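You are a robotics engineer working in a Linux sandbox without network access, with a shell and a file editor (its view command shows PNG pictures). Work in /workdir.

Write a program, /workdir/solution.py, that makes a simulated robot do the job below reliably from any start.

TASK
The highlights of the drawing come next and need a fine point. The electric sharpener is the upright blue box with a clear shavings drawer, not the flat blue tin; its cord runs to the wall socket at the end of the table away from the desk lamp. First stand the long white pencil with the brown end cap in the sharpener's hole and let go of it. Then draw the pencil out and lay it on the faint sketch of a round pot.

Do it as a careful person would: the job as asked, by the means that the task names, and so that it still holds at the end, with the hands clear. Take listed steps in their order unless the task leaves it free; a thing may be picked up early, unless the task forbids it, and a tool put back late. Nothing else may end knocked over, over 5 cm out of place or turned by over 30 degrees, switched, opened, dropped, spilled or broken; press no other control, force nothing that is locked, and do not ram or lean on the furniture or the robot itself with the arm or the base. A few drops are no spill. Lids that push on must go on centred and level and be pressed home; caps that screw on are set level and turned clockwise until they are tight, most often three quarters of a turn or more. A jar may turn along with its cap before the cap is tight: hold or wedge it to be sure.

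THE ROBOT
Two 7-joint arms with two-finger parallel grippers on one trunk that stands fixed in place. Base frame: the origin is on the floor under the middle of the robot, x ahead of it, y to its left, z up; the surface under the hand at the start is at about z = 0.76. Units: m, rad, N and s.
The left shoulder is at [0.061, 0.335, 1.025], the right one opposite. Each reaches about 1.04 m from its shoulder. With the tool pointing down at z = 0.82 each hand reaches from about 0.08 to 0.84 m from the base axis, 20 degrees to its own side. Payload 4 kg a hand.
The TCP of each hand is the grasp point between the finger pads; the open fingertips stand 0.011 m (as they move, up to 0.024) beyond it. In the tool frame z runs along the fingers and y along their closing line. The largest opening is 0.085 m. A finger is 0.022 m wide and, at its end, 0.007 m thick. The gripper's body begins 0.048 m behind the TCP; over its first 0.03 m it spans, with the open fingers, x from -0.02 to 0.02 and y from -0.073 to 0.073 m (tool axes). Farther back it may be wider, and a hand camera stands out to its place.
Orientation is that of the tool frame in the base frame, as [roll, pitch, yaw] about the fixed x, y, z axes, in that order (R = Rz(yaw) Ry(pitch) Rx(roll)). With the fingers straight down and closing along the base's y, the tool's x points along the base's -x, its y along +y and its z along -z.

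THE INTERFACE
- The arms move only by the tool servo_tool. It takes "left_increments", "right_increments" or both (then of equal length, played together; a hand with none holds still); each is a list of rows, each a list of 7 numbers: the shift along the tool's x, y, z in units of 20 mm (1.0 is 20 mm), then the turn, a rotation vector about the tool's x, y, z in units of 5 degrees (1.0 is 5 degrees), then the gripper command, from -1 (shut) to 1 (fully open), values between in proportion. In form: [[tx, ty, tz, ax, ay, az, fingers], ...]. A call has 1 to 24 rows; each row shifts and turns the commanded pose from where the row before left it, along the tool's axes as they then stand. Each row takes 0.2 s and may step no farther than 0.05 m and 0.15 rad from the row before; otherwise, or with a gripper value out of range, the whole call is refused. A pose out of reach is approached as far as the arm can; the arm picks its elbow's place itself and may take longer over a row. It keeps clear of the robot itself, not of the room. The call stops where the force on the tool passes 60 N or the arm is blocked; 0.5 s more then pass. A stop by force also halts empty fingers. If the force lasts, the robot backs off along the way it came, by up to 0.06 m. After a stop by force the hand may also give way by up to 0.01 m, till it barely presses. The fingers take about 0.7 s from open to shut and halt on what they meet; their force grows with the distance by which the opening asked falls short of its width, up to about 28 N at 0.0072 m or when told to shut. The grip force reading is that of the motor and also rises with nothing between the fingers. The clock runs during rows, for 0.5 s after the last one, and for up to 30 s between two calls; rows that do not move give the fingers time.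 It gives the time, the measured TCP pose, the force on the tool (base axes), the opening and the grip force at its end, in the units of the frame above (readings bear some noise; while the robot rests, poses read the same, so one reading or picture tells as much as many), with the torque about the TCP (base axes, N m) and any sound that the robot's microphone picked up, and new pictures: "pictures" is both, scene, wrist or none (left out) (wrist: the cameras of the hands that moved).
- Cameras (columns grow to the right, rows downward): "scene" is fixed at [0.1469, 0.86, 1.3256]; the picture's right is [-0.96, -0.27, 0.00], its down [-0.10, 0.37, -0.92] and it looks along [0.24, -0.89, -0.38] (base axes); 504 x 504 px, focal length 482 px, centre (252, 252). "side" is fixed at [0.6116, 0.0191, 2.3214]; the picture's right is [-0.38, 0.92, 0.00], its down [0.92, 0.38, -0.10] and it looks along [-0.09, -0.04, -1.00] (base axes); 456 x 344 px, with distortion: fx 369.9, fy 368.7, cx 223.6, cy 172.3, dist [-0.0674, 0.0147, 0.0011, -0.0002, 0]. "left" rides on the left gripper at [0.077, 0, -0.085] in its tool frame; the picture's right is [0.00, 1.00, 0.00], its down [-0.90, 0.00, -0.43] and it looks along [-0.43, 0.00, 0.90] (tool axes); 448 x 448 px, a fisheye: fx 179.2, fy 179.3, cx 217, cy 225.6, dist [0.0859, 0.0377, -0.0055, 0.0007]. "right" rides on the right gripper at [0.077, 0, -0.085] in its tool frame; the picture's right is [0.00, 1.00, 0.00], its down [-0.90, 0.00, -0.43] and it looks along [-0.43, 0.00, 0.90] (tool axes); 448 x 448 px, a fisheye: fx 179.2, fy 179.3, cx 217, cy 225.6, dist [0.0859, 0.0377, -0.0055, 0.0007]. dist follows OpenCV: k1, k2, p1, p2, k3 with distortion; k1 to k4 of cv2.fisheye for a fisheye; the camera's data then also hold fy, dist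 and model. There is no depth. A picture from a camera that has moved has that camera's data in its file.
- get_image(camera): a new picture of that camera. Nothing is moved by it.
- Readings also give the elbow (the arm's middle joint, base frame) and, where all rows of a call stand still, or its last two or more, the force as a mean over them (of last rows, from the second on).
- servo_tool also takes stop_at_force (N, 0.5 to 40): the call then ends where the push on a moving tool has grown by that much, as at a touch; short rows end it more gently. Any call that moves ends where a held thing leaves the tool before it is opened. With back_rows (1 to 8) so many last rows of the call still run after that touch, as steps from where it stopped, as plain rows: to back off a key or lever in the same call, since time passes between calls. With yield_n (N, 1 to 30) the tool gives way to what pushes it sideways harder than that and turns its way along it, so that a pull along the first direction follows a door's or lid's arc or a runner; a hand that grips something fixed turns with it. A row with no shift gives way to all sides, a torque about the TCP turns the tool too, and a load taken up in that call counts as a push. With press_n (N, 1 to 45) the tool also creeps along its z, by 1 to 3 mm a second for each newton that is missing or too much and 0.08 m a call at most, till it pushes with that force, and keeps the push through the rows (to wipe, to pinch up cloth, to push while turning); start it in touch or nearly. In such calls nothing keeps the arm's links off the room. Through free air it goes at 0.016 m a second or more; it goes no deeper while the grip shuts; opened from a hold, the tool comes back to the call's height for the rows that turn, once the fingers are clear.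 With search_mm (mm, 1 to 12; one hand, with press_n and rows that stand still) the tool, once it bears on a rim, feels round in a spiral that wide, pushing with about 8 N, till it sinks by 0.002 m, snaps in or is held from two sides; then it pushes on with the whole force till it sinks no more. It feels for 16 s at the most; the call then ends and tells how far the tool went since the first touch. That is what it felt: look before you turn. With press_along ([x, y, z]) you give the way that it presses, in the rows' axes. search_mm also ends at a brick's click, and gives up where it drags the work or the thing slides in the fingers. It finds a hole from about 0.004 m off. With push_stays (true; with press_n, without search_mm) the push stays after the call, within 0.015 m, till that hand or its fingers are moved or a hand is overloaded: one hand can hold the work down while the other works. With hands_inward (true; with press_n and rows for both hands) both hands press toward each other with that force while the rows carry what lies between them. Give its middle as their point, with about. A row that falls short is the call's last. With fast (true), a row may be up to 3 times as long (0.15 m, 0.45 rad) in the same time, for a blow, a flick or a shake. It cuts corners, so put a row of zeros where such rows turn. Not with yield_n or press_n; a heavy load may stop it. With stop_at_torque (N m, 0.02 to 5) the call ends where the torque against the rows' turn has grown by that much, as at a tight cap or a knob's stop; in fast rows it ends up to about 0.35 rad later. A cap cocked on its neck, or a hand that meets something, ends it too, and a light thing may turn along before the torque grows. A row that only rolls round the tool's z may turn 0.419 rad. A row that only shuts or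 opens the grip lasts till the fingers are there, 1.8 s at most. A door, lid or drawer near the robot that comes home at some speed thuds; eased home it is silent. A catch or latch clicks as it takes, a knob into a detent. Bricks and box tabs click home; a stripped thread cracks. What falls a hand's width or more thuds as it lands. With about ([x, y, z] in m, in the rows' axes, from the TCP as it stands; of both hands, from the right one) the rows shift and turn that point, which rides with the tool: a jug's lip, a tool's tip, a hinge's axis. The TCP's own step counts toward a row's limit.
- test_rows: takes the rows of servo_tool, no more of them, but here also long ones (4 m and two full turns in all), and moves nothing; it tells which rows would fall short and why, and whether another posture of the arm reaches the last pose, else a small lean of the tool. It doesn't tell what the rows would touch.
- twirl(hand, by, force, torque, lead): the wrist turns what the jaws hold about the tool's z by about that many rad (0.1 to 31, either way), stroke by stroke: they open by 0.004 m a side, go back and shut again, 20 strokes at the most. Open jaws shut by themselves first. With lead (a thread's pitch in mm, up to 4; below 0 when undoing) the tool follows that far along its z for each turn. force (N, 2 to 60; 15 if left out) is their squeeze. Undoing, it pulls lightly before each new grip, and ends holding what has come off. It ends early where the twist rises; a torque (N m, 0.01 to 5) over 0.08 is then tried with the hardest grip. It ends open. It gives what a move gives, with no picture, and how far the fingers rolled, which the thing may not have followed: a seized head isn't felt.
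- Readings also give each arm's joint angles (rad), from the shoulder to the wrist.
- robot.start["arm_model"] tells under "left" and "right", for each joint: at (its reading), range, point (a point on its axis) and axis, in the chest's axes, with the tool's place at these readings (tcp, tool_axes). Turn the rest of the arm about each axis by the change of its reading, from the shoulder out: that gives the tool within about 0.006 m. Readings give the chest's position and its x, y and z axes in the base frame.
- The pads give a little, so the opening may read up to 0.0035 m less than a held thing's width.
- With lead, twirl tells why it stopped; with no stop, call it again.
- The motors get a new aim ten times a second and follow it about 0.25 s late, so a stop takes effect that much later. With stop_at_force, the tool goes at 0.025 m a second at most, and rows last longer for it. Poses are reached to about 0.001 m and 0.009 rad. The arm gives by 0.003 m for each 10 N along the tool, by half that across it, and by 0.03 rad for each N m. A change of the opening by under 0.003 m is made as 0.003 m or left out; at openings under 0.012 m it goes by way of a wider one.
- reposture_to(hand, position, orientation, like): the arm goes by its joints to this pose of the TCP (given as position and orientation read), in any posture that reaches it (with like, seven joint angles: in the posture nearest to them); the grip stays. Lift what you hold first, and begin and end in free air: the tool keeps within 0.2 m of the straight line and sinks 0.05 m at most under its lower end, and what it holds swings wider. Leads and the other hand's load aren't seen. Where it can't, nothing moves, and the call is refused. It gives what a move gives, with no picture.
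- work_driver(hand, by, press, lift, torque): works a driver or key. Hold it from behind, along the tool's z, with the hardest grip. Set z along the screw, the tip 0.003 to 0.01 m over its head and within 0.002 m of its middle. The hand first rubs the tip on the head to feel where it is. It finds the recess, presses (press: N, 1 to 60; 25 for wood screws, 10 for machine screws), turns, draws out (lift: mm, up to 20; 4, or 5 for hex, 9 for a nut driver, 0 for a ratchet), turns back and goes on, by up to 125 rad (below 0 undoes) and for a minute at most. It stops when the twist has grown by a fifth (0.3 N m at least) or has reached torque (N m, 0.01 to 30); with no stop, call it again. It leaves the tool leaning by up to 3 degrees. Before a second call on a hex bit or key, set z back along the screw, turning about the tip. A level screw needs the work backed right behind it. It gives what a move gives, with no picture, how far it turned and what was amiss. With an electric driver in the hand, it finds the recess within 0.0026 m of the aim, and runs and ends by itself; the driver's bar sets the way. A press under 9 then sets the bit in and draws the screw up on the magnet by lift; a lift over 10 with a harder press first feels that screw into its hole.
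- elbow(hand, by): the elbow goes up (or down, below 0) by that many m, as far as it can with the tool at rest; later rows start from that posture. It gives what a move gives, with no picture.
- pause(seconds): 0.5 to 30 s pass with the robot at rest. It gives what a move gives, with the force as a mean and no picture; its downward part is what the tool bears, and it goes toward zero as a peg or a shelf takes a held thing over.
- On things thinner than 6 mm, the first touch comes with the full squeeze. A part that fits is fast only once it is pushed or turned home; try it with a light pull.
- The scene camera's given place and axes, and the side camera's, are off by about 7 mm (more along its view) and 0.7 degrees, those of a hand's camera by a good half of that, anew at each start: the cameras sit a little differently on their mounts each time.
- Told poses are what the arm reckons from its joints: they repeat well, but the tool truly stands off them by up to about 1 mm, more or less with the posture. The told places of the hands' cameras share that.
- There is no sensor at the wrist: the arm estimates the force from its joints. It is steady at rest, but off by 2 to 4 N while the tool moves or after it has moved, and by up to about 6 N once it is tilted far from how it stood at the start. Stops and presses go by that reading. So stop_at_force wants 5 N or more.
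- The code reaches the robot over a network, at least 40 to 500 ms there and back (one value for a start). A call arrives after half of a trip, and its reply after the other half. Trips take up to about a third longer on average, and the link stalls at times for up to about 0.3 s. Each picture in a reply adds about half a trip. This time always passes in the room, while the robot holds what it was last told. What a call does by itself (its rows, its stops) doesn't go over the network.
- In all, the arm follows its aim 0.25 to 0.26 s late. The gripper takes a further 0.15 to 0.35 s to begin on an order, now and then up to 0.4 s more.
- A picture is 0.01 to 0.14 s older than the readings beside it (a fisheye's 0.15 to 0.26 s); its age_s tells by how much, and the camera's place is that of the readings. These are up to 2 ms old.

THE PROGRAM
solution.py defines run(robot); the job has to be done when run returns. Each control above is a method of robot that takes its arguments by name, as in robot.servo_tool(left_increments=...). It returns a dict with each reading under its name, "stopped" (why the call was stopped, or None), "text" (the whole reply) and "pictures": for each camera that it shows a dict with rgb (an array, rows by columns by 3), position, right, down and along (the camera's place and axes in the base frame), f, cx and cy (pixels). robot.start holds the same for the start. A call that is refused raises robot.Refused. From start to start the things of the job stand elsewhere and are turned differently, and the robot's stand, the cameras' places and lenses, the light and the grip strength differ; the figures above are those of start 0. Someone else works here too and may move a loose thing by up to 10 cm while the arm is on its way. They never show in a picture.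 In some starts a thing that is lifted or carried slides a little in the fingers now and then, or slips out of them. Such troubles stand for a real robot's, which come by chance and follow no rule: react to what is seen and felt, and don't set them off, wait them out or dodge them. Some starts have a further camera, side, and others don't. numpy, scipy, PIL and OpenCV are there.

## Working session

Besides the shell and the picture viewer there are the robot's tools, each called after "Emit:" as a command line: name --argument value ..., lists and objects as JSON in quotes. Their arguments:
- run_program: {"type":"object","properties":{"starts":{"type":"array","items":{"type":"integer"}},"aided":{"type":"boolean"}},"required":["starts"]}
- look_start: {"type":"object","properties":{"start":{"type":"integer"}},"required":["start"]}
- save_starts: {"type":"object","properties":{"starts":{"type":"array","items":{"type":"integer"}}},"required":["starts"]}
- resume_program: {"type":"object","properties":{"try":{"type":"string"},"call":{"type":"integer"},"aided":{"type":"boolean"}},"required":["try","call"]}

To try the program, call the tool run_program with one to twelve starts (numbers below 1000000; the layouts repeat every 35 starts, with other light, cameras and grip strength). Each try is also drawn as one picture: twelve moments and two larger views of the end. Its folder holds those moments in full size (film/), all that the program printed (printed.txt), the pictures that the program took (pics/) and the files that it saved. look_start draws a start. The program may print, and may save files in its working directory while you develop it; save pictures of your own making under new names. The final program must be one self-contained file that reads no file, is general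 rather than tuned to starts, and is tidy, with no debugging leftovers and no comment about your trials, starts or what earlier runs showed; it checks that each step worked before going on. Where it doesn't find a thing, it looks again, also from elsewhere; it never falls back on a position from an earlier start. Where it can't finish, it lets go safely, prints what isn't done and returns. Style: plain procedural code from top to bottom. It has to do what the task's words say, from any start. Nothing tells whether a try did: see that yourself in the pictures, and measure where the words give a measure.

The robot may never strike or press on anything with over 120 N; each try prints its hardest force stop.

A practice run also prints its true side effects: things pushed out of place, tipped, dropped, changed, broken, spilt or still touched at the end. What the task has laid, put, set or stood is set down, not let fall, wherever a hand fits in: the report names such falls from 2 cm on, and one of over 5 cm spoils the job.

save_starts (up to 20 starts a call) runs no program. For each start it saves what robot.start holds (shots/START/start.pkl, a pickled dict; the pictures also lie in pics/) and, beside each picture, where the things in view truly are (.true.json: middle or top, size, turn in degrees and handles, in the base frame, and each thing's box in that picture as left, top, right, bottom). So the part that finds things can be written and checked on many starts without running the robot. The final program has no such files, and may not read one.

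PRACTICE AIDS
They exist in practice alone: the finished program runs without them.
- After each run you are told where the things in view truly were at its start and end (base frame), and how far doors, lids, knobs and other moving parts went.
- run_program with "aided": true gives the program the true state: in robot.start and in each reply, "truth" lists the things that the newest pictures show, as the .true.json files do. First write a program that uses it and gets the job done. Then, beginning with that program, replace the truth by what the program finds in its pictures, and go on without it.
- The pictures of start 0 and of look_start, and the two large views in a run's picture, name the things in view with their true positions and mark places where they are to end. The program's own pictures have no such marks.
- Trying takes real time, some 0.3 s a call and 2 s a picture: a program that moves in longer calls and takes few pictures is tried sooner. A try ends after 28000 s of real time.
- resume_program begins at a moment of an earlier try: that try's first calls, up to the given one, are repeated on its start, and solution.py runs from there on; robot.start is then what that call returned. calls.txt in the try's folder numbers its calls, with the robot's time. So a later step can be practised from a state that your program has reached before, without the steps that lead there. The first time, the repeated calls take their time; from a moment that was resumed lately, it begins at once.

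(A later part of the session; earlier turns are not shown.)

View /workdir/view/all_side.png

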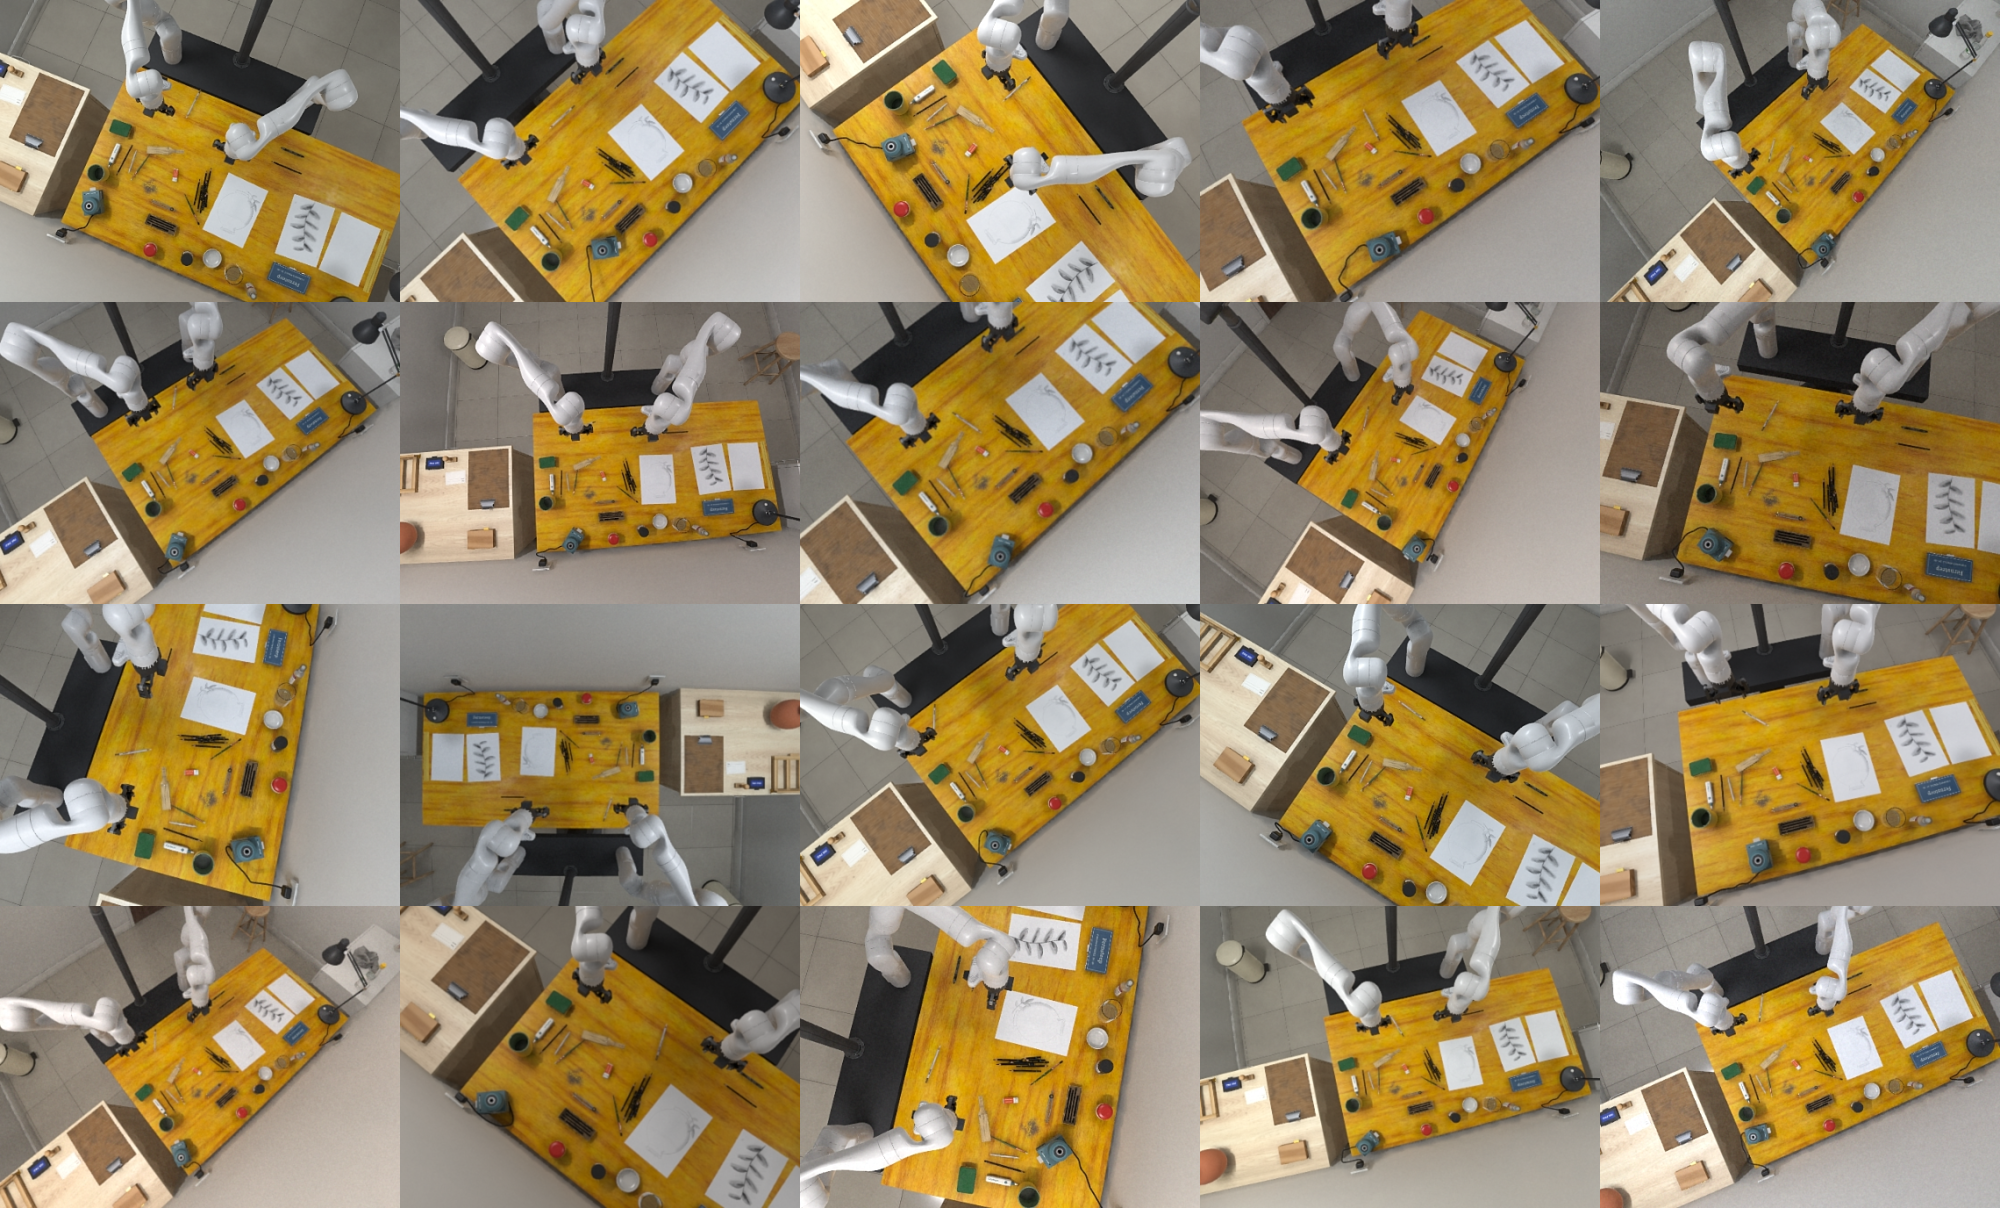

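View /workdir/view/all_scene.png

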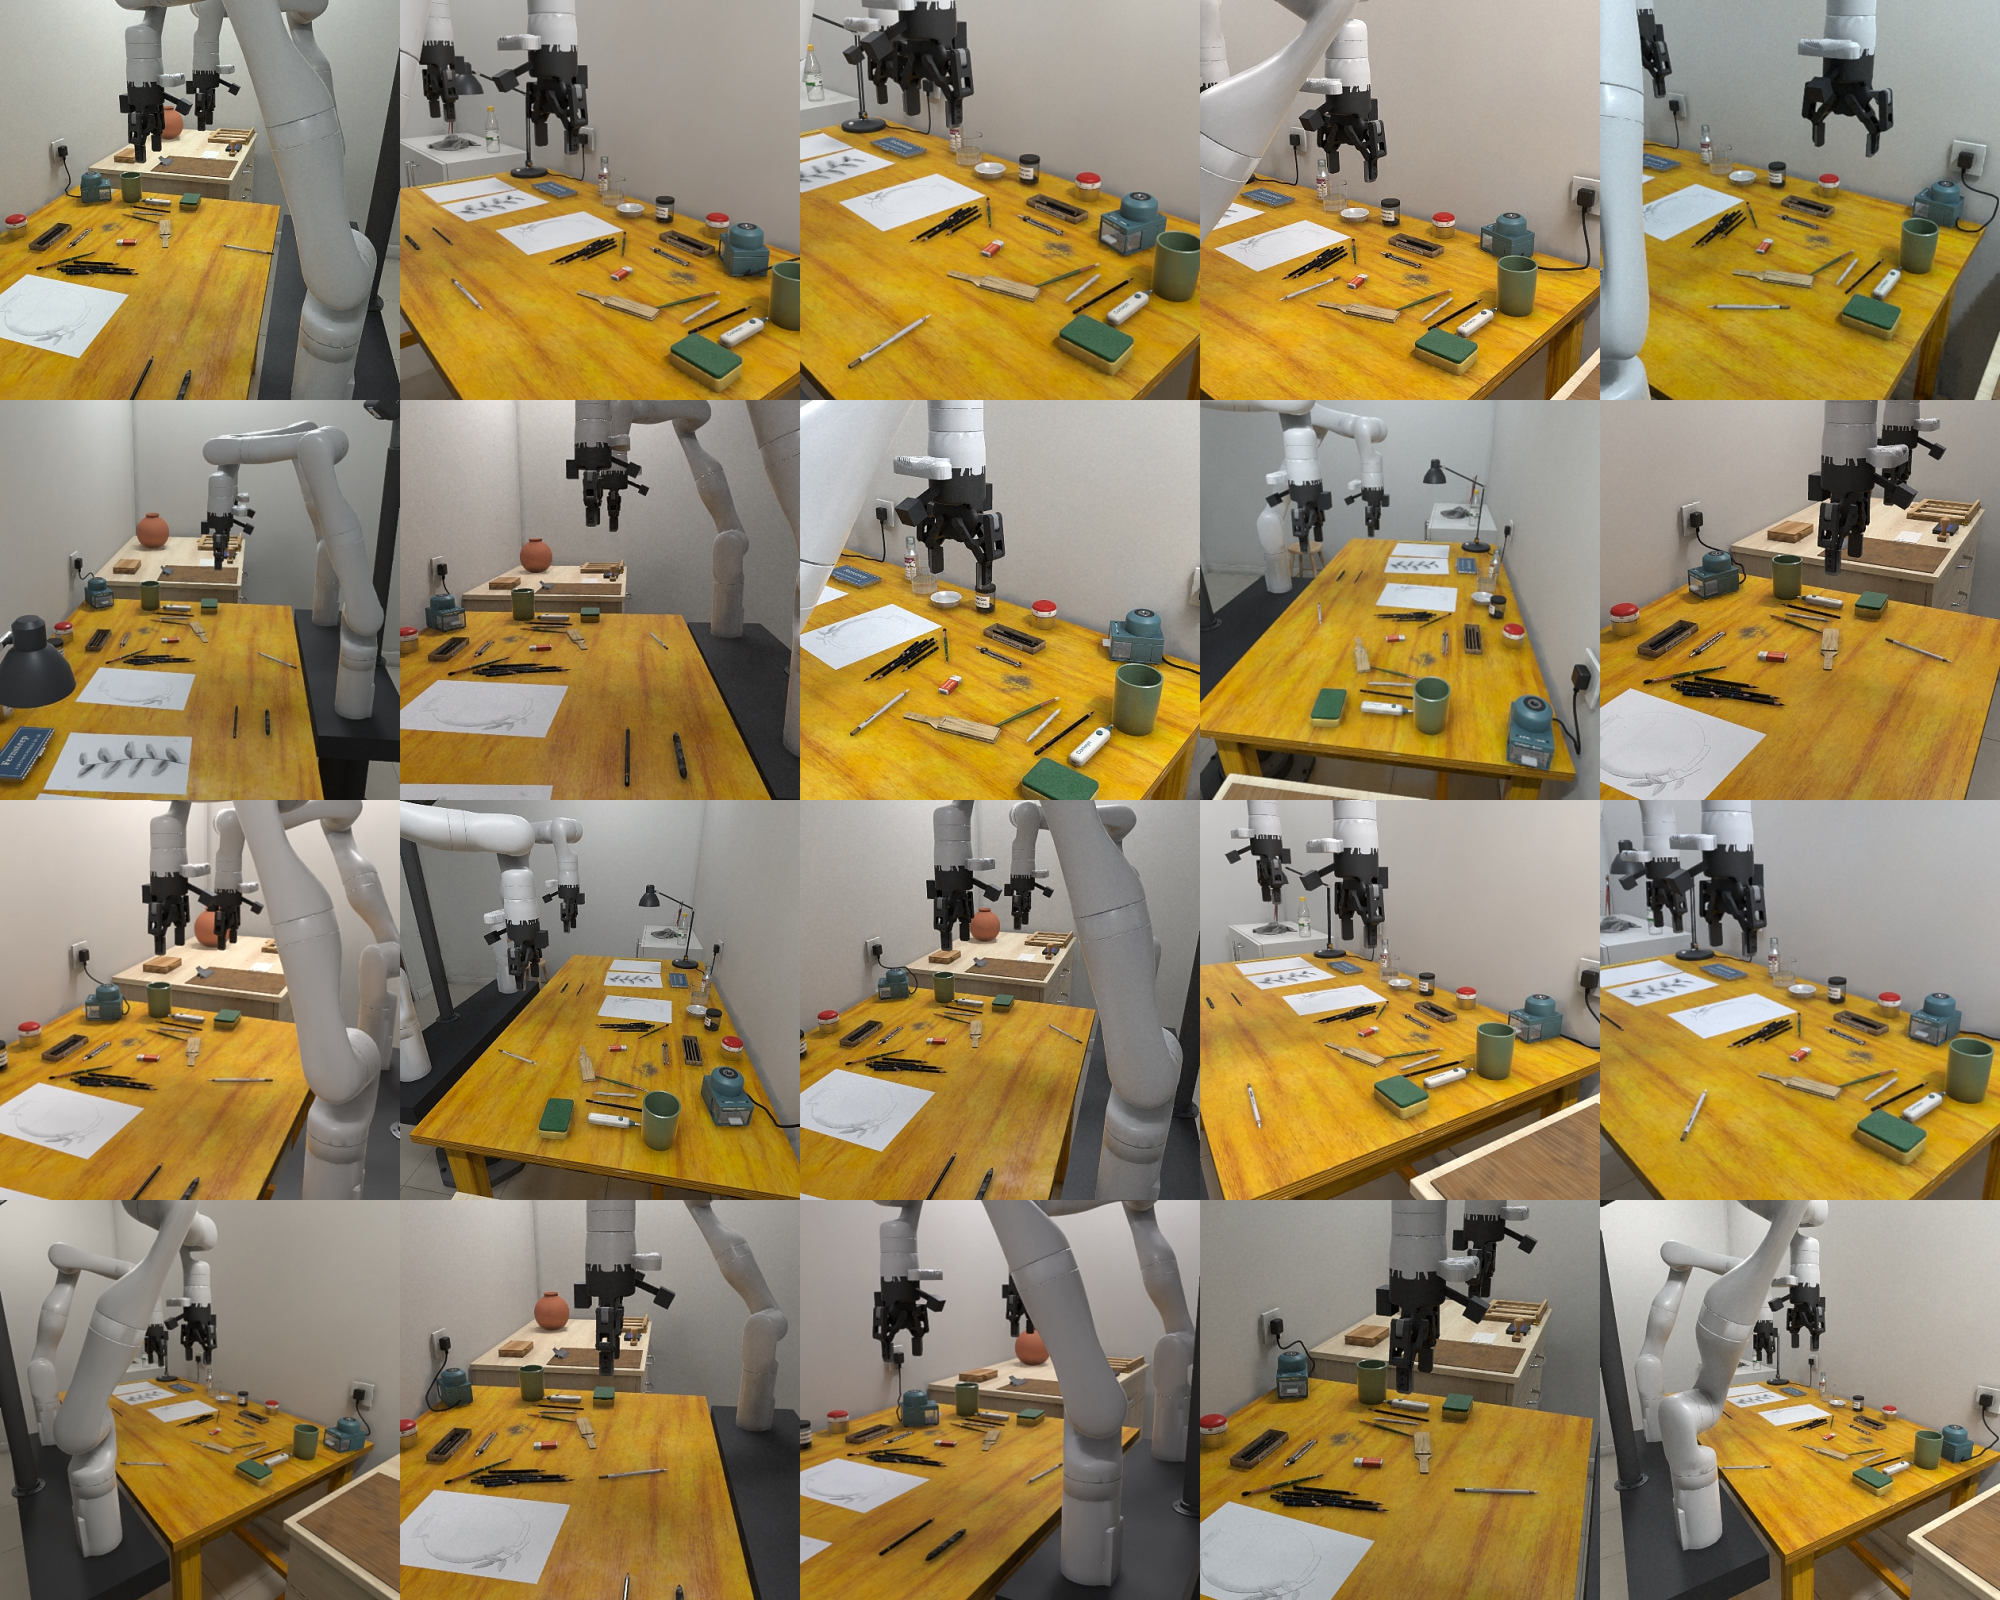

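```bash
cd /workdir; cat > dev/cam.py <<'E'
import numpy as np, cv2, pickle, json, glob
def project(cam, P):
    P=np.asarray(P,float); d=P-cam['position']
    x,y,z=d@np.asarray(cam['right']),d@np.asarray(cam['down']),d@np.asarray(cam['along'])
    f=cam['f']; fy=cam.get('fy',f); k=cam.get('dist')
    if cam.get('model')=='fisheye':
        r=np.hypot(x,y); t=np.arctan2(r,z); t2=t*t
        s=t*(1+t2*(k[0]+t2*(k[1]+t2*(k[2]+t2*k[3]))))/np.maximum(r,1e-12)
        u,v=x*s,y*s
    else:
        u,v=x/z,y/z
        if k is not None:
            r2=u*u+v*v; g=1+r2*(k[0]+r2*(k[1]+r2*k[4]))
            u,v=u*g+2*k[2]*u*v+k[3]*(r2+2*u*u), v*g+k[2]*(r2+2*v*v)+2*k[3]*u*v
    return np.stack([cam['cx']+f*u,cam['cy']+fy*v],-1)
def load(s):
    d=pickle.load(open(f'/workdir/shots/{s}/start.pkl','rb'))
    th={}
    for f in glob.glob(f'/workdir/shots/{s}/pics/*.true.json'):
        for t in json.load(open(f))['things']: th[t['name']]=t
    return d,th
E
cat > dev/z.py <<'E'
from cam import *
out=[]
for s in [1,2,3,4,7,8,11,13,14,9,16,18]:
    d,th=load(s); c=d['pictures']['scene']
    p=project(c,th['sharpener']['top']); dist=np.linalg.norm(c['position']-th['sharpener']['top'])
    h=0.085/dist*c['f']; S=400
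    M=np.array([[S/2/h,0,S/2-p[0]*S/2/h],[0,S/2/h,S/2-p[1]*S/2/h]])
    im=cv2.warpAffine(c['rgb'][...,::-1],M,(S,S),flags=cv2.INTER_CUBIC).copy()
    for dz in [0,0.02,0.04]:
        q=project(c,np.array(th['sharpener']['top'])+[0,0,dz]); q=M@[*q,1]
        cv2.circle(im,(int(q[0]),int(q[1])),2,(0,0,255),-1)
    out.append(im)
cv2.imwrite('/workdir/view/z.png',np.vstack([np.hstack(out[i:i+4]) for i in range(0,12,4)]))
E
cd dev; python3 z.py
```

```text
(no output)
```

View /workdir/view/z.png

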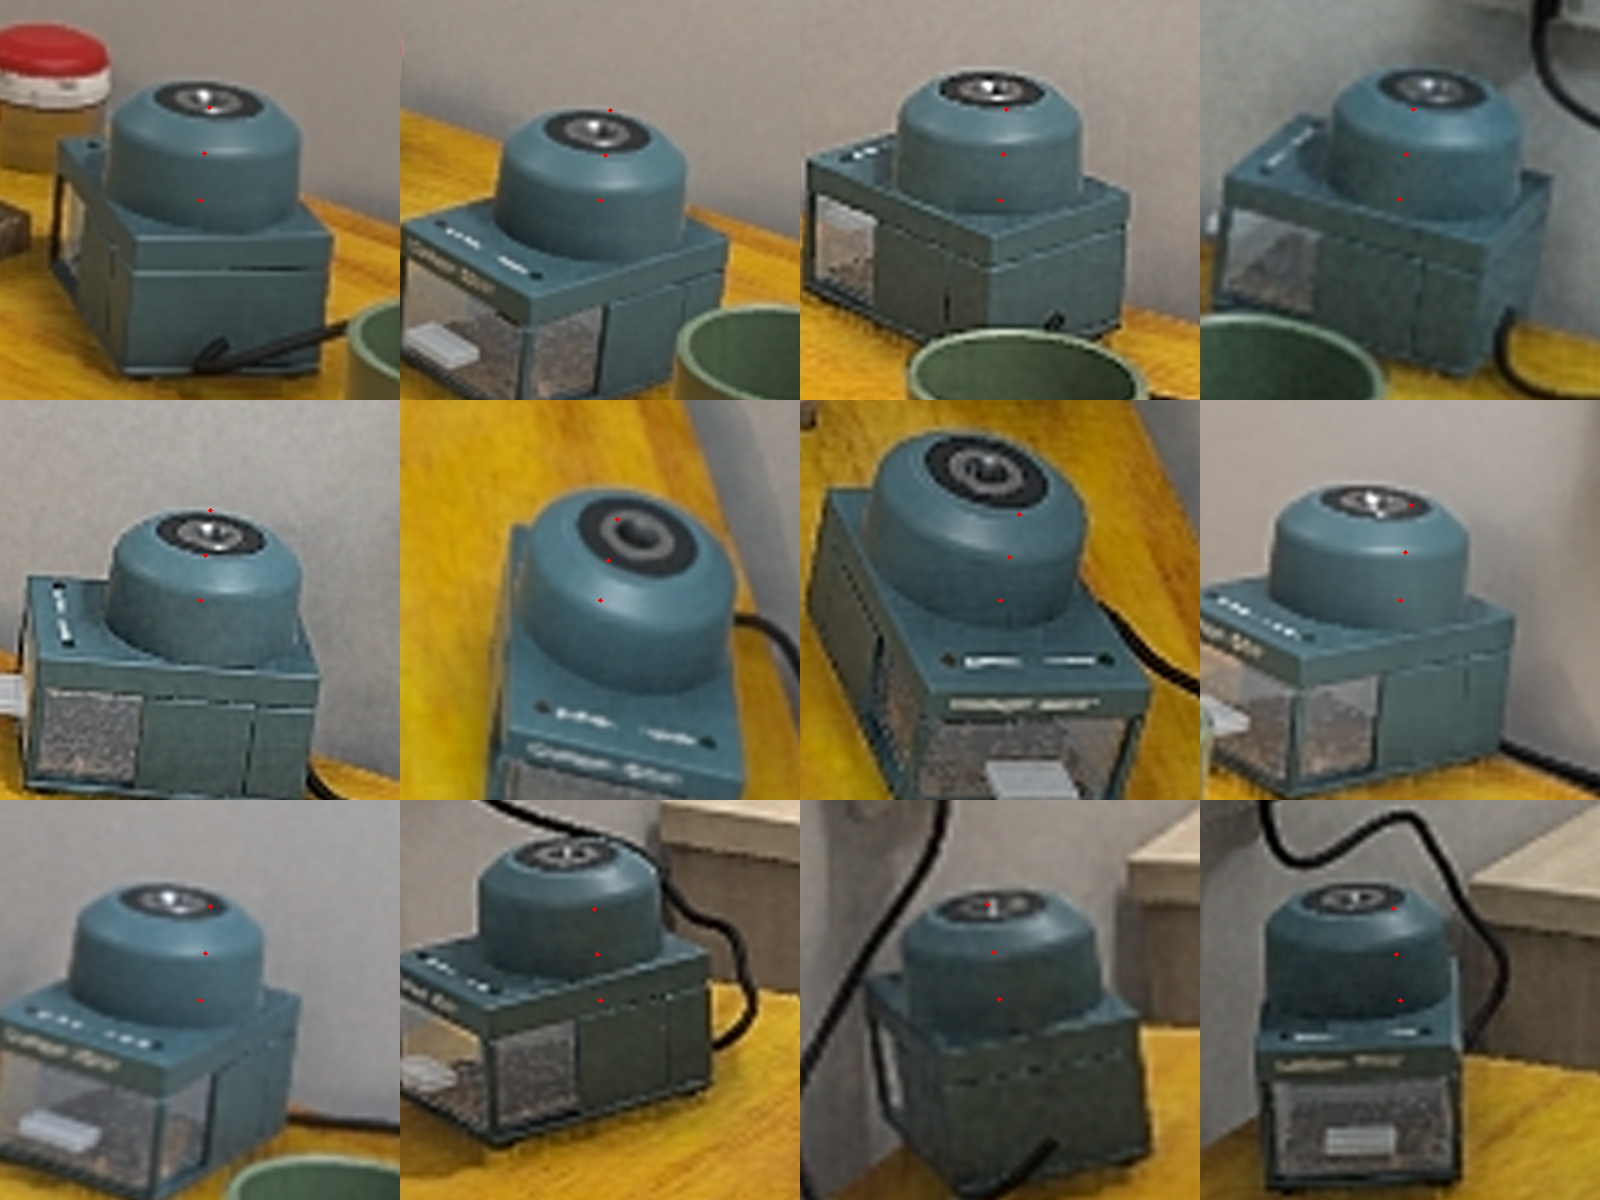

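```bash
cd /workdir/dev; cat > kin.py <<'E'
import numpy as np
from scipy.spatial.transform import Rotation as Rot
from scipy.optimize import least_squares
CH=np.array([0,0,1.0247])
def fk(m,q,pts=False):
    R=np.eye(3); t=np.zeros(3); P=[]
    for a,p,q0,qi in zip(m['axis'],m['point'],m['at'],q):
        a=np.array(a)/np.linalg.norm(a); p=np.array(p)
        P.append(R@p+t+CH)
        r=Rot.from_rotvec(a*(qi-q0)).as_matrix()
        t=t+R@(p-r@p); R=R@r
    T=R@np.array(m['tool_axes']).T
    if pts: return R@m['tcp']+t+CH,T,np.array(P)
    return R@m['tcp']+t+CH,T
def ik(m,p,R,q0,w=0.01):
    lo,hi=np.array(m['range']).T
    def f(q):
        pp,RR=fk(m,q)
        return np.r_[(pp-p)*10,Rot.from_matrix(RR@R.T).as_rotvec()*3,w*(q-q0)]
    r=least_squares(f,np.clip(q0,lo+1e-3,hi-1e-3),bounds=(lo,hi))
    return r.x,np.linalg.norm(r.fun[:6])
def tool(heading,pitch):
    # z along heading, pitched down by pitch; camera (x) on top / outward
    z=np.array([np.cos(heading)*np.cos(pitch),np.sin(heading)*np.cos(pitch),-np.sin(pitch)])
    x=np.array([np.cos(heading)*np.sin(pitch),np.sin(heading)*np.sin(pitch),np.cos(pitch)])
    return np.column_stack([x,np.cross(z,x),z])
if __name__=='__main__':
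    from cam import load
    np.set_printoptions(precision=2,suppress=True,linewidth=200)
    for s in range(20):
        d,th=load(s); print(s,d['right_joint angles'],d['left_joint angles'])
    d,th=load(0); m=d['arm_model']['right']
    for p in [(0.82,-0.22,0.94),(1.0,-0.44,0.94),(1.0,-0.44,1.0),(1.0,-0.17,1.0)]:
        for pitch in [0,0.5,0.8]:
            q,e=ik(m,np.array(p),tool(np.arctan2(p[1]+0.335,p[0]-0.06),pitch),np.array([0,0.8,0,1.5,0,-0.5,-1.5]))
            print(p,pitch,q,round(e,3),fk(m,q,True)[2][3])
E
python3 kin.py
```

```text
0 [-0.661, 0.33, -1.318, 1.515, 0.319, 1.541, 2.489] [0.253, 0.365, -0.431, 1.244, 0.152, 1.562, 2.48]
1 [0.112, 0.347, -0.569, 1.33, 0.185, 1.517, 2.478] [2.241, -0.59, 1.269, 1.611, 0.565, 1.702, 2.196]
2 [-0.705, 0.319, -1.335, 1.546, 0.311, 1.518, 2.51] [0.276, 0.616, -0.44, 1.056, 0.25, 1.517, 2.485]
3 [-0.707, 0.599, -1.457, 1.452, 0.595, 1.604, 2.436] [0.208, 0.354, -0.442, 1.4, 0.152, 1.421, 2.494]
4 [0.593, 0.429, 1.197, 1.367, -0.398, 1.604, -2.587] [0.581, 0.45, -0.087, 0.958, 0.038, 1.735, 2.489]
5 [-0.047, 0.326, -0.707, 1.417, 0.211, 1.473, 2.489] [0.016, 0.33, -0.649, 1.381, 0.197, 1.496, 2.489]
6 [-0.506, 0.386, -1.246, 1.52, 0.368, 1.497, 2.398] [0.237, 0.353, -0.431, 1.251, 0.145, 1.569, 2.498]
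7 [-0.421, 0.539, -1.117, 1.368, 0.482, 1.522, 2.482] [0.016, 0.213, -0.471, 1.414, 0.096, 1.538, 2.662]
8 [-0.056, 0.269, -0.637, 1.389, 0.157, 1.534, 2.569] [-0.337, 0.532, -0.991, 1.405, 0.443, 1.442, 2.494]
9 [0.679, 0.49, 1.199, 1.44, -0.454, 1.517, -2.641] [0.293, 0.407, -0.415, 1.34, 0.162, 1.428, 2.44]
10 [-0.707, 0.562, -1.353, 1.541, 0.552, 1.48, 2.478] [0.253, 0.339, -0.396, 1.213, 0.129, 1.613, 2.519]
11 [-0.82, 0.555, -1.438, 1.557, 0.55, 1.513, 2.51] [0.241, 0.344, -0.41, 1.267, 0.134, 1.559, 2.51]
12 [2.054, -0.607, 1.401, 1.621, 0.6, 1.625, 2.489] [0.159, 0.332, -0.504, 1.232, 0.157, 1.616, 2.51]
13 [-0.625, 0.473, -1.182, 1.485, 0.436, 1.475, 2.585] [0.129, 0.279, -0.442, 1.368, 0.119, 1.522, 2.58]
14 [-0.265, 0.326, -0.911, 1.525, 0.258, 1.417, 2.48] [-0.258, 0.529, -0.906, 1.384, 0.414, 1.422, 2.503]
15 [-0.71, 0.45, -1.531, 1.52, 0.452, 1.597, 2.339] [0.086, 0.349, -0.557, 1.491, 0.187, 1.354, 2.485]
16 [-0.613, 0.595, -1.351, 1.459, 0.579, 1.539, 2.426] [-0.096, 0.201, -0.552, 1.562, 0.106, 1.408, 2.677]
17 [-0.271, 0.321, -0.913, 1.52, 0.255, 1.426, 2.487] [-0.386, 0.389, -0.827, 1.447, 0.286, 1.429, 2.697]
18 [-0.248, 0.271, -0.841, 1.438, 0.201, 1.522, 2.557] [-0.019, 0.323, -0.648, 1.492, 0.195, 1.393, 2.505]
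19 [2.107, -0.52, 1.225, 1.569, 0.494, 1.74, 2.304] [0.108, 0.363, -0.557, 1.456, 0.192, 1.377, 2.47]
(0.82, -0.22, 0.94) 0 [ 0.5   1.11  0.55  1.81 -0.07 -1.24 -0.47] 0.0 [ 0.4  -0.15  1.21]
(0.82, -0.22, 0.94) 0.5 [ 0.41  0.8   0.44  1.68  0.48 -0.43 -0.7 ] 0.0 [ 0.34 -0.21  1.32]
(0.82, -0.22, 0.94) 0.8 [ 0.    0.77 -0.25  1.38  0.59  0.27 -0.47] 0.0 [ 0.35 -0.34  1.33]
(1.0, -0.44, 0.94) 0 [ 0.15  1.34  0.65  1.04 -0.1  -0.71 -0.56] 0.0 [ 0.47 -0.28  1.12]
(1.0, -0.44, 0.94) 0.5 [-0.18  1.15 -0.19  0.8   0.61  0.15 -0.46] 0.0 [ 0.44 -0.4   1.2 ]
(1.0, -0.44, 0.94) 0.8 [-0.11  1.37  0.62  0.03 -0.63  0.96  0.02] 0.065 [ 0.47 -0.38  1.11]
(1.0, -0.44, 1.0) 0 [ 0.16  1.24  0.68  1.07 -0.02 -0.65 -0.62] 0.0 [ 0.46 -0.27  1.16]
(1.0, -0.44, 1.0) 0.5 [-0.19  1.09 -0.24  0.74  0.49  0.27 -0.3 ] 0.0 [ 0.42 -0.41  1.22]
(1.0, -0.44, 1.0) 0.8 [-0.09  1.29  1.38  0.03 -1.38  1.03  0.02] 0.162 [ 0.46 -0.38  1.13]
(1.0, -0.17, 1.0) 0 [ 0.42  1.24  0.63  1.03 -0.02 -0.62 -0.58] 0.0 [ 0.43 -0.17  1.16]
(1.0, -0.17, 1.0) 0.5 [ 0.09  1.12 -0.26  0.68  0.47  0.3  -0.27] 0.0 [ 0.44 -0.3   1.21]
(1.0, -0.17, 1.0) 0.8 [ 0.2   1.3   1.58  0.03 -1.58  1.02  0.01] 0.213 [ 0.46 -0.26  1.13]
```

```bash
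cd /workdir; cat > dev/base.py <<'E'
import numpy as np, cv2, pickle
from scipy.spatial.transform import Rotation as Rot
from scipy.optimize import least_squares
np.set_printoptions(precision=4,suppress=True,linewidth=200)
S={}
def pose(hand):
    r=S['r']; return np.array(r[hand+'_position']), Rot.from_euler('xyz',r[hand+'_orientation']).as_matrix()
def tool(heading,pitch):
    z=np.array([np.cos(heading)*np.cos(pitch),np.sin(heading)*np.cos(pitch),-np.sin(pitch)])
    x=np.array([np.cos(heading)*np.sin(pitch),np.sin(heading)*np.sin(pitch),np.cos(pitch)])
    return np.column_stack([x,np.cross(z,x),z])
def rows_to(p0,R0,p1,R1,g,step,turn):
    w=Rot.from_matrix(R0.T@R1).as_rotvec(); d=p1-p0
    n=max(1,int(np.ceil(max(np.linalg.norm(d)/step,np.linalg.norm(w)/turn))))
    out=[]
    for i in range(n):
        Ri=R0@Rot.from_rotvec(w*i/n).as_matrix()
        out.append([*map(float,Ri.T@d/n/0.02),*map(float,w/n/np.radians(5)),float(g)])
    return out
def note(tag,hand='right'):
    r=S['r']
    print(tag,'t',r['time_s'],'p',r[hand+'_position'],'o',r[hand+'_orientation'],'F',r[hand+'_ft_force'],'w',r[hand+'_width'],'gf',r[hand+'_grasp_force'],'q',r[hand+'_joint angles'],'stop',r['stopped'],{k:v for k,v in r.items() if 'sound' in k or 'hear' in k})
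def move(robot,hand,p,R=None,g=None,step=0.04,turn=0.13,**kw):
    p0,R0=pose(hand)
    if R is None: R=R0
    if g is None: g=S['g'+hand]
    S['g'+hand]=g
    rows=rows_to(p0,R0,np.array(p,float),R,g,step,turn)
    for i in range(0,len(rows),24):
        S['r']=robot.servo_tool(**{hand+'_increments':rows[i:i+24]},**kw)
        if S['r']['stopped']: break
    e=np.linalg.norm(pose(hand)[0]-p); ea=Rot.from_matrix(pose(hand)[1].T@R).magnitude()
    note('move %s err %.4f %.3f'%(hand,e,ea),hand)
    return S['r']
def grip(robot,hand,g,n=1):
    S['g'+hand]=g
    S['r']=robot.servo_tool(**{hand+'_increments':[[0,0,0,0,0,0,g]]*n}); note('grip',hand)
def repost(robot,hand,p,R,like=None):
    kw={} if like is None else {'like':list(map(float,like))}
    S['r']=robot.reposture_to(hand=hand,position=list(map(float,p)),orientation=list(map(float,Rot.from_matrix(R).as_euler('xyz'))),**kw); note('repost',hand)
def snap(robot,cam,name):
    r=robot.get_image(camera=cam)
    pickle.dump(r,open(name+'.pkl','wb'))
    cv2.imwrite(name+'.png',r['pictures'][cam]['rgb'][...,::-1])
    return r
def gw(w): return w/0.085*2-1
def truth(r,name):
    t=r['truth']
    if isinstance(t,dict): t=t.get('things',t)
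    for x in t:
        if x['name']==name: return x
def begin(robot):
    S['r']=robot.start; S['gleft']=1; S['gright']=1
E
cat > dev/e1.py <<'E'
def run(robot):
    begin(robot); st=robot.start
    print(type(st['truth']), str(st['truth'])[:300])
    pen=truth(st,'white charcoal pencil'); sh=np.array(truth(st,'sharpener')['top']); sk=np.array(truth(st,'pot sketch')['centre'])
    move(robot,'left',[0.35,0.45,1.1])
    print(S['r']['text']); print(S['r'].keys())
    a=np.radians(pen['yaw']); u=np.array([np.cos(a),np.sin(a),0]); c=np.array(pen['centre'])
    gp=c-0.03*u; R=tool(a+np.pi,np.pi/2)
    move(robot,'right',[gp[0],gp[1],0.90],R); snap(robot,'right','a_above')
    move(robot,'right',[gp[0],gp[1],0.81],R,g=gw(0.03)); snap(robot,'right','b_low')
    move(robot,'right',[gp[0],gp[1],0.775],R,step=0.002,stop_at_force=5)
    print(S['r']['text'])
    p=pose('right')[0]
    move(robot,'right',[gp[0],gp[1],p[2]+0.003],R)
    grip(robot,'right',-1); snap(robot,'right','c_grip')
    move(robot,'right',[gp[0],gp[1],0.95],R); snap(robot,'right','d_lift')
    h=np.arctan2(sh[1]+0.335,sh[0]-0.06)
    move(robot,'right',[0.5,-0.2,1.02],tool(np.pi/2+0.3,np.pi/2))
    move(robot,'right',[0.55,-0.2,1.05],tool(h,np.pi/2))
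    move(robot,'right',[0.7,-0.25,1.05],tool(h,0.8)); snap(robot,'right','e_45')
    f=np.array([np.cos(h),np.sin(h),0])
    move(robot,'right',sh+[0,0,0.17]-0.02*f,tool(h,0.6)); snap(robot,'right','f_35')
    move(robot,'right',sh+[0,0,0.19]-0.1*f,tool(h,0)); snap(robot,'right','g_back')
    move(robot,'right',sh+[0,0,0.19]-0.021*f,tool(h,0)); snap(robot,'right','h_over'); snap(robot,'scene','h_scene')
    move(robot,'right',sh+[0,0,0.165]-0.021*f,tool(h,0)); snap(robot,'right','i_over')
    move(robot,'right',sh+[0,0,0.10]-0.021*f,tool(h,0),step=0.003,stop_at_force=5)
    print(S['r']['text'])
    r=snap(robot,'right','j_in'); snap(robot,'scene','j_scene'); print(truth(r,'white charcoal pencil'),truth(r,'sharpener'))
    pin=pose('right')[0]
    grip(robot,'right',gw(0.04)); print(S['r']['text'])
    r=snap(robot,'right','k_open'); print(truth(r,'white charcoal pencil'),truth(r,'sharpener'))
    move(robot,'right',pin-0.06*f,tool(h,0),g=1); snap(robot,'right','l_back')
    for i in range(4):
        S['r']=robot.pause(seconds=2); print([l for l in S['r']['text'].split('\n') if not l.startswith(('left','right','chest'))])
    r=snap(robot,'right','m_back'); print(truth(r,'white charcoal pencil'),truth(r,'sharpener'))
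    move(robot,'right',pin,tool(h,0),g=gw(0.04))
    grip(robot,'right',-1)
    move(robot,'right',pin+[0,0,0.08],tool(h,0),step=0.01); snap(robot,'right','n_out')
    move(robot,'right',[0.7,-0.1,1.05],tool(h,0.8))
    move(robot,'right',[sk[0]+0.03,sk[1],0.95],tool(0.3,np.pi/2)); snap(robot,'right','o_sk')
    move(robot,'right',[sk[0]+0.03,sk[1],0.80],tool(0.3,np.pi/2))
    move(robot,'right',[sk[0]+0.03,sk[1],0.775],step=0.002,stop_at_force=5)
    move(robot,'right',pose('right')[0]+[0,0,0.002])
    grip(robot,'right',gw(0.03))
    move(robot,'right',pose('right')[0]+[0,0,0.15]); snap(robot,'right','p_end')
E
cat dev/base.py dev/e1.py > solution.py
```

```text
(no output)
```

Emit:
run_program --starts '[0]' --aided true

```text
start 0: the program ran to its end; ended at 91 s after 54 calls; force stops 0; side effects: none; picture: runs/002_start0/film.png
truly, at the start (base frame, m): white charcoal pencil middle [0.255, -0.135, 0.764], turned -4.0 degrees; sharpener top [0.886, -0.376, 0.825], turned -61.0 degrees; pot sketch middle [0.652, 0.249, 0.76], its own corners [[0.509, 0.361, 0.76], [0.499, 0.151, 0.76], [0.796, 0.138, 0.76], [0.805, 0.347, 0.76]], 100% lying open; soft charcoal pencil middle [0.567, 0.075, 0.763], turned -170.0 degrees; sandpaper block middle [0.52, -0.17, 0.764], turned -70.0 degrees; medium charcoal pencil middle [0.6, 0.064, 0.763], turned -168.0 degrees; sponge middle [0.505, -0.41, 0.776]; soft charcoal pencil middle [0.642, 0.046, 0.763], turned -170.0 degrees; medium charcoal pencil middle [0.65, 0.083, 0.763], turned -168.0 degrees; soft charcoal pencil middle [0.657, 0.102, 0.763], turned -163.0 degrees; medium charcoal pencil middle [0.668, 0.071, 0.763], turned 12.0 degrees; soft charcoal pencil middle [0.673,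 0.096, 0.763], turned -168.0 degrees; vinyl eraser middle [0.61, -0.08, 0.766], turned 15.0 degrees; thin paper stump middle [0.63, -0.295, 0.764], turned 5.0 degrees; small blending brush middle [0.64, -0.25, 0.764], turned -13.0 degrees; hard charcoal pencil middle [0.64, -0.335, 0.763], turned -4.0 degrees
truly, at the end (base frame, m): white charcoal pencil middle [0.89, -0.382, 0.906], turned 125.0 degrees; sharpener top [0.886, -0.376, 0.825], turned -61.0 degrees; pot sketch middle [0.652, 0.249, 0.76], its own corners [[0.509, 0.361, 0.76], [0.499, 0.151, 0.76], [0.796, 0.138, 0.76], [0.805, 0.347, 0.76]], 100% lying open; soft charcoal pencil middle [0.657, 0.102, 0.763], turned -163.0 degrees; soft charcoal pencil middle [0.673, 0.096, 0.763], turned -168.0 degrees; medium charcoal pencil middle [0.65, 0.083, 0.763], turned -168.0 degrees; medium charcoal pencil middle [0.668, 0.071, 0.763], turned 12.0 degrees; large blending brush middle [0.729, 0.055, 0.764], turned 48.0 degrees; medium charcoal pencil middle [0.6, 0.064, 0.763], turned -168.0 degrees; soft charcoal pencil middle [0.642, 0.046, 0.763], turned -170.0 degrees; soft charcoal pencil middle [0.567, 0.075, 0.763], turned -170.0 degrees; powder dish middle [0.9, 0.23, 0.773], turned -90.0 degrees; powder jar lid middle [0.94, 0.12, 0.827], turned -90.0 degrees; charcoal powder jar middle [0.94, 0.12, 0.795], turned -90.0 degrees; pair of compasses middle [0.765, -0.075, 0.764], turned -90.0 degrees; rinse glass middle [0.92, 0.34, 0.806], turned -90.0 degrees
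truly, parts that move: compass leg turns from 0 (shut) to 45 (open) degrees: 0 at the start, 0 to 0 on the way, 0 at the end; dial turns from 0 (shut) to 355 (open) degrees: 0 at the start, 0 to 0 on the way, 0 at the end
0.007, 0.007], 'yaw': 125.0, 'tilt': 85, 'foot_top_z': [0.824, 0.987]} {'name': 'sharpener', 'top': [0.886, -0.376, 0.825], 'size': [0.009, 0.009], 'yaw': -61.0}
move right err 0.0004 0.005 t 40.2 p [0.8046, -0.3715, 0.9368] o [-2.801, -1.567, -0.393] F [0.9, -0.4, -2.6] w 0.0853 gf 0.0 q [0.168, 1.049, 0.333, 1.88, -0.047, -1.314, -0.278] stop None {}
['time_s: 43.1']
['time_s: 45.7']
['time_s: 48.3']
['time_s: 50.9']
{'name': 'white charcoal pencil', 'centre': [0.89, -0.382, 0.906], 'size': [0.162, 0.007, 0.007], 'yaw': 125.0, 'tilt': 85, 'foot_top_z': [0.824, 0.987]} {'name': 'sharpener', 'top': [0.886, -0.376, 0.825], 'size': [0.009, 0.009], 'yaw': -61.0}
move right err 0.0005 0.006 t 52.7 p [0.864, -0.3745, 0.9366] o [-0.513, -1.565, -2.679] F [0.2, 0.9, -1.6] w 0.0403 gf 0.0 q [0.147, 1.1, 0.328, 1.663, -0.047, -1.162, -0.276] stop None {}
grip t 54.1 p [0.8639, -0.3745, 0.9366] o [-0.518, -1.565, -2.674] F [0.2, 0.8, -1.6] w 0.0 gf 19.9 q [0.147, 1.1, 0.328, 1.663, -0.047, -1.162, -0.276] stop None {}
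move right err 0.0010 0.001 t 56.5 p [0.865, -0.3741, 1.0169] o [3.051, -1.571, 0.04] F [1.8, 0.7, -2.7] w 0.0 gf 19.9 q [0.162, 0.927, 0.356, 1.691, 0.009, -1.014, -0.286] stop None {}
move right err 0.0021 0.005 t 60.0 p [0.7003, -0.1018, 1.049] o [3.14, -0.771, -0.044] F [-1.5, -0.1, -2.2] w 0.0 gf 19.7 q [1.086, 0.628, 0.979, 1.511, -0.407, 0.522, -0.175] stop None {}
move right err 0.1445 0.336 t 64.0 p [0.687, 0.1101, 0.9895] o [3.107, -0.307, 0.173] F [-0.1, 0.5, -1.2] w 0.0 gf 19.6 q [0.702, 1.183, 0.756, 0.047, -0.565, 1.667, -0.461] stop None {}
move right err 0.2255 0.324 t 66.1 p [0.6857, 0.1144, 0.9809] o [3.112, -0.298, 0.18] F [-0.1, -0.3, -0.4] w 0.0 gf 19.6 q [0.702, 1.196, 0.787, 0.04, -0.611, 1.665, -0.459] stop None {}
move right err 0.0950 0.037 t 86.9 p [0.6787, 0.1914, 0.8505] o [3.131, -0.33, 0.18] F [-0.1, -0.1, 0.6] w 0.0 gf 19.6 q [0.805, 1.395, 1.784, 0.03, -1.587, 1.485, -0.588] stop None {}
move right err 0.0003 0.000 t 87.9 p [0.6785, 0.1912, 0.8526] o [3.131, -0.33, 0.18] F [-0.6, -0.3, -0.7] w 0.0 gf 19.6 q [0.805, 1.391, 1.784, 0.03, -1.587, 1.487, -0.586] stop None {}
grip t 89.5 p [0.6783, 0.1923, 0.8526] o [3.131, -0.332, 0.179] F [-0.9, -0.5, -1.2] w 0.0301 gf 0.0 q [0.806, 1.393, 1.784, 0.03, -1.587, 1.485, -0.588] stop None {}
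move right err 0.1403 0.005 t 90.5 p [0.6786, 0.1915, 0.8623] o [3.135, -0.335, 0.18] F [-0.9, -0.1, -1.5] w 0.0301 gf 0.1 q [0.805, 1.379, 1.778, 0.03, -1.581, 1.494, -0.585] stop None {}
```

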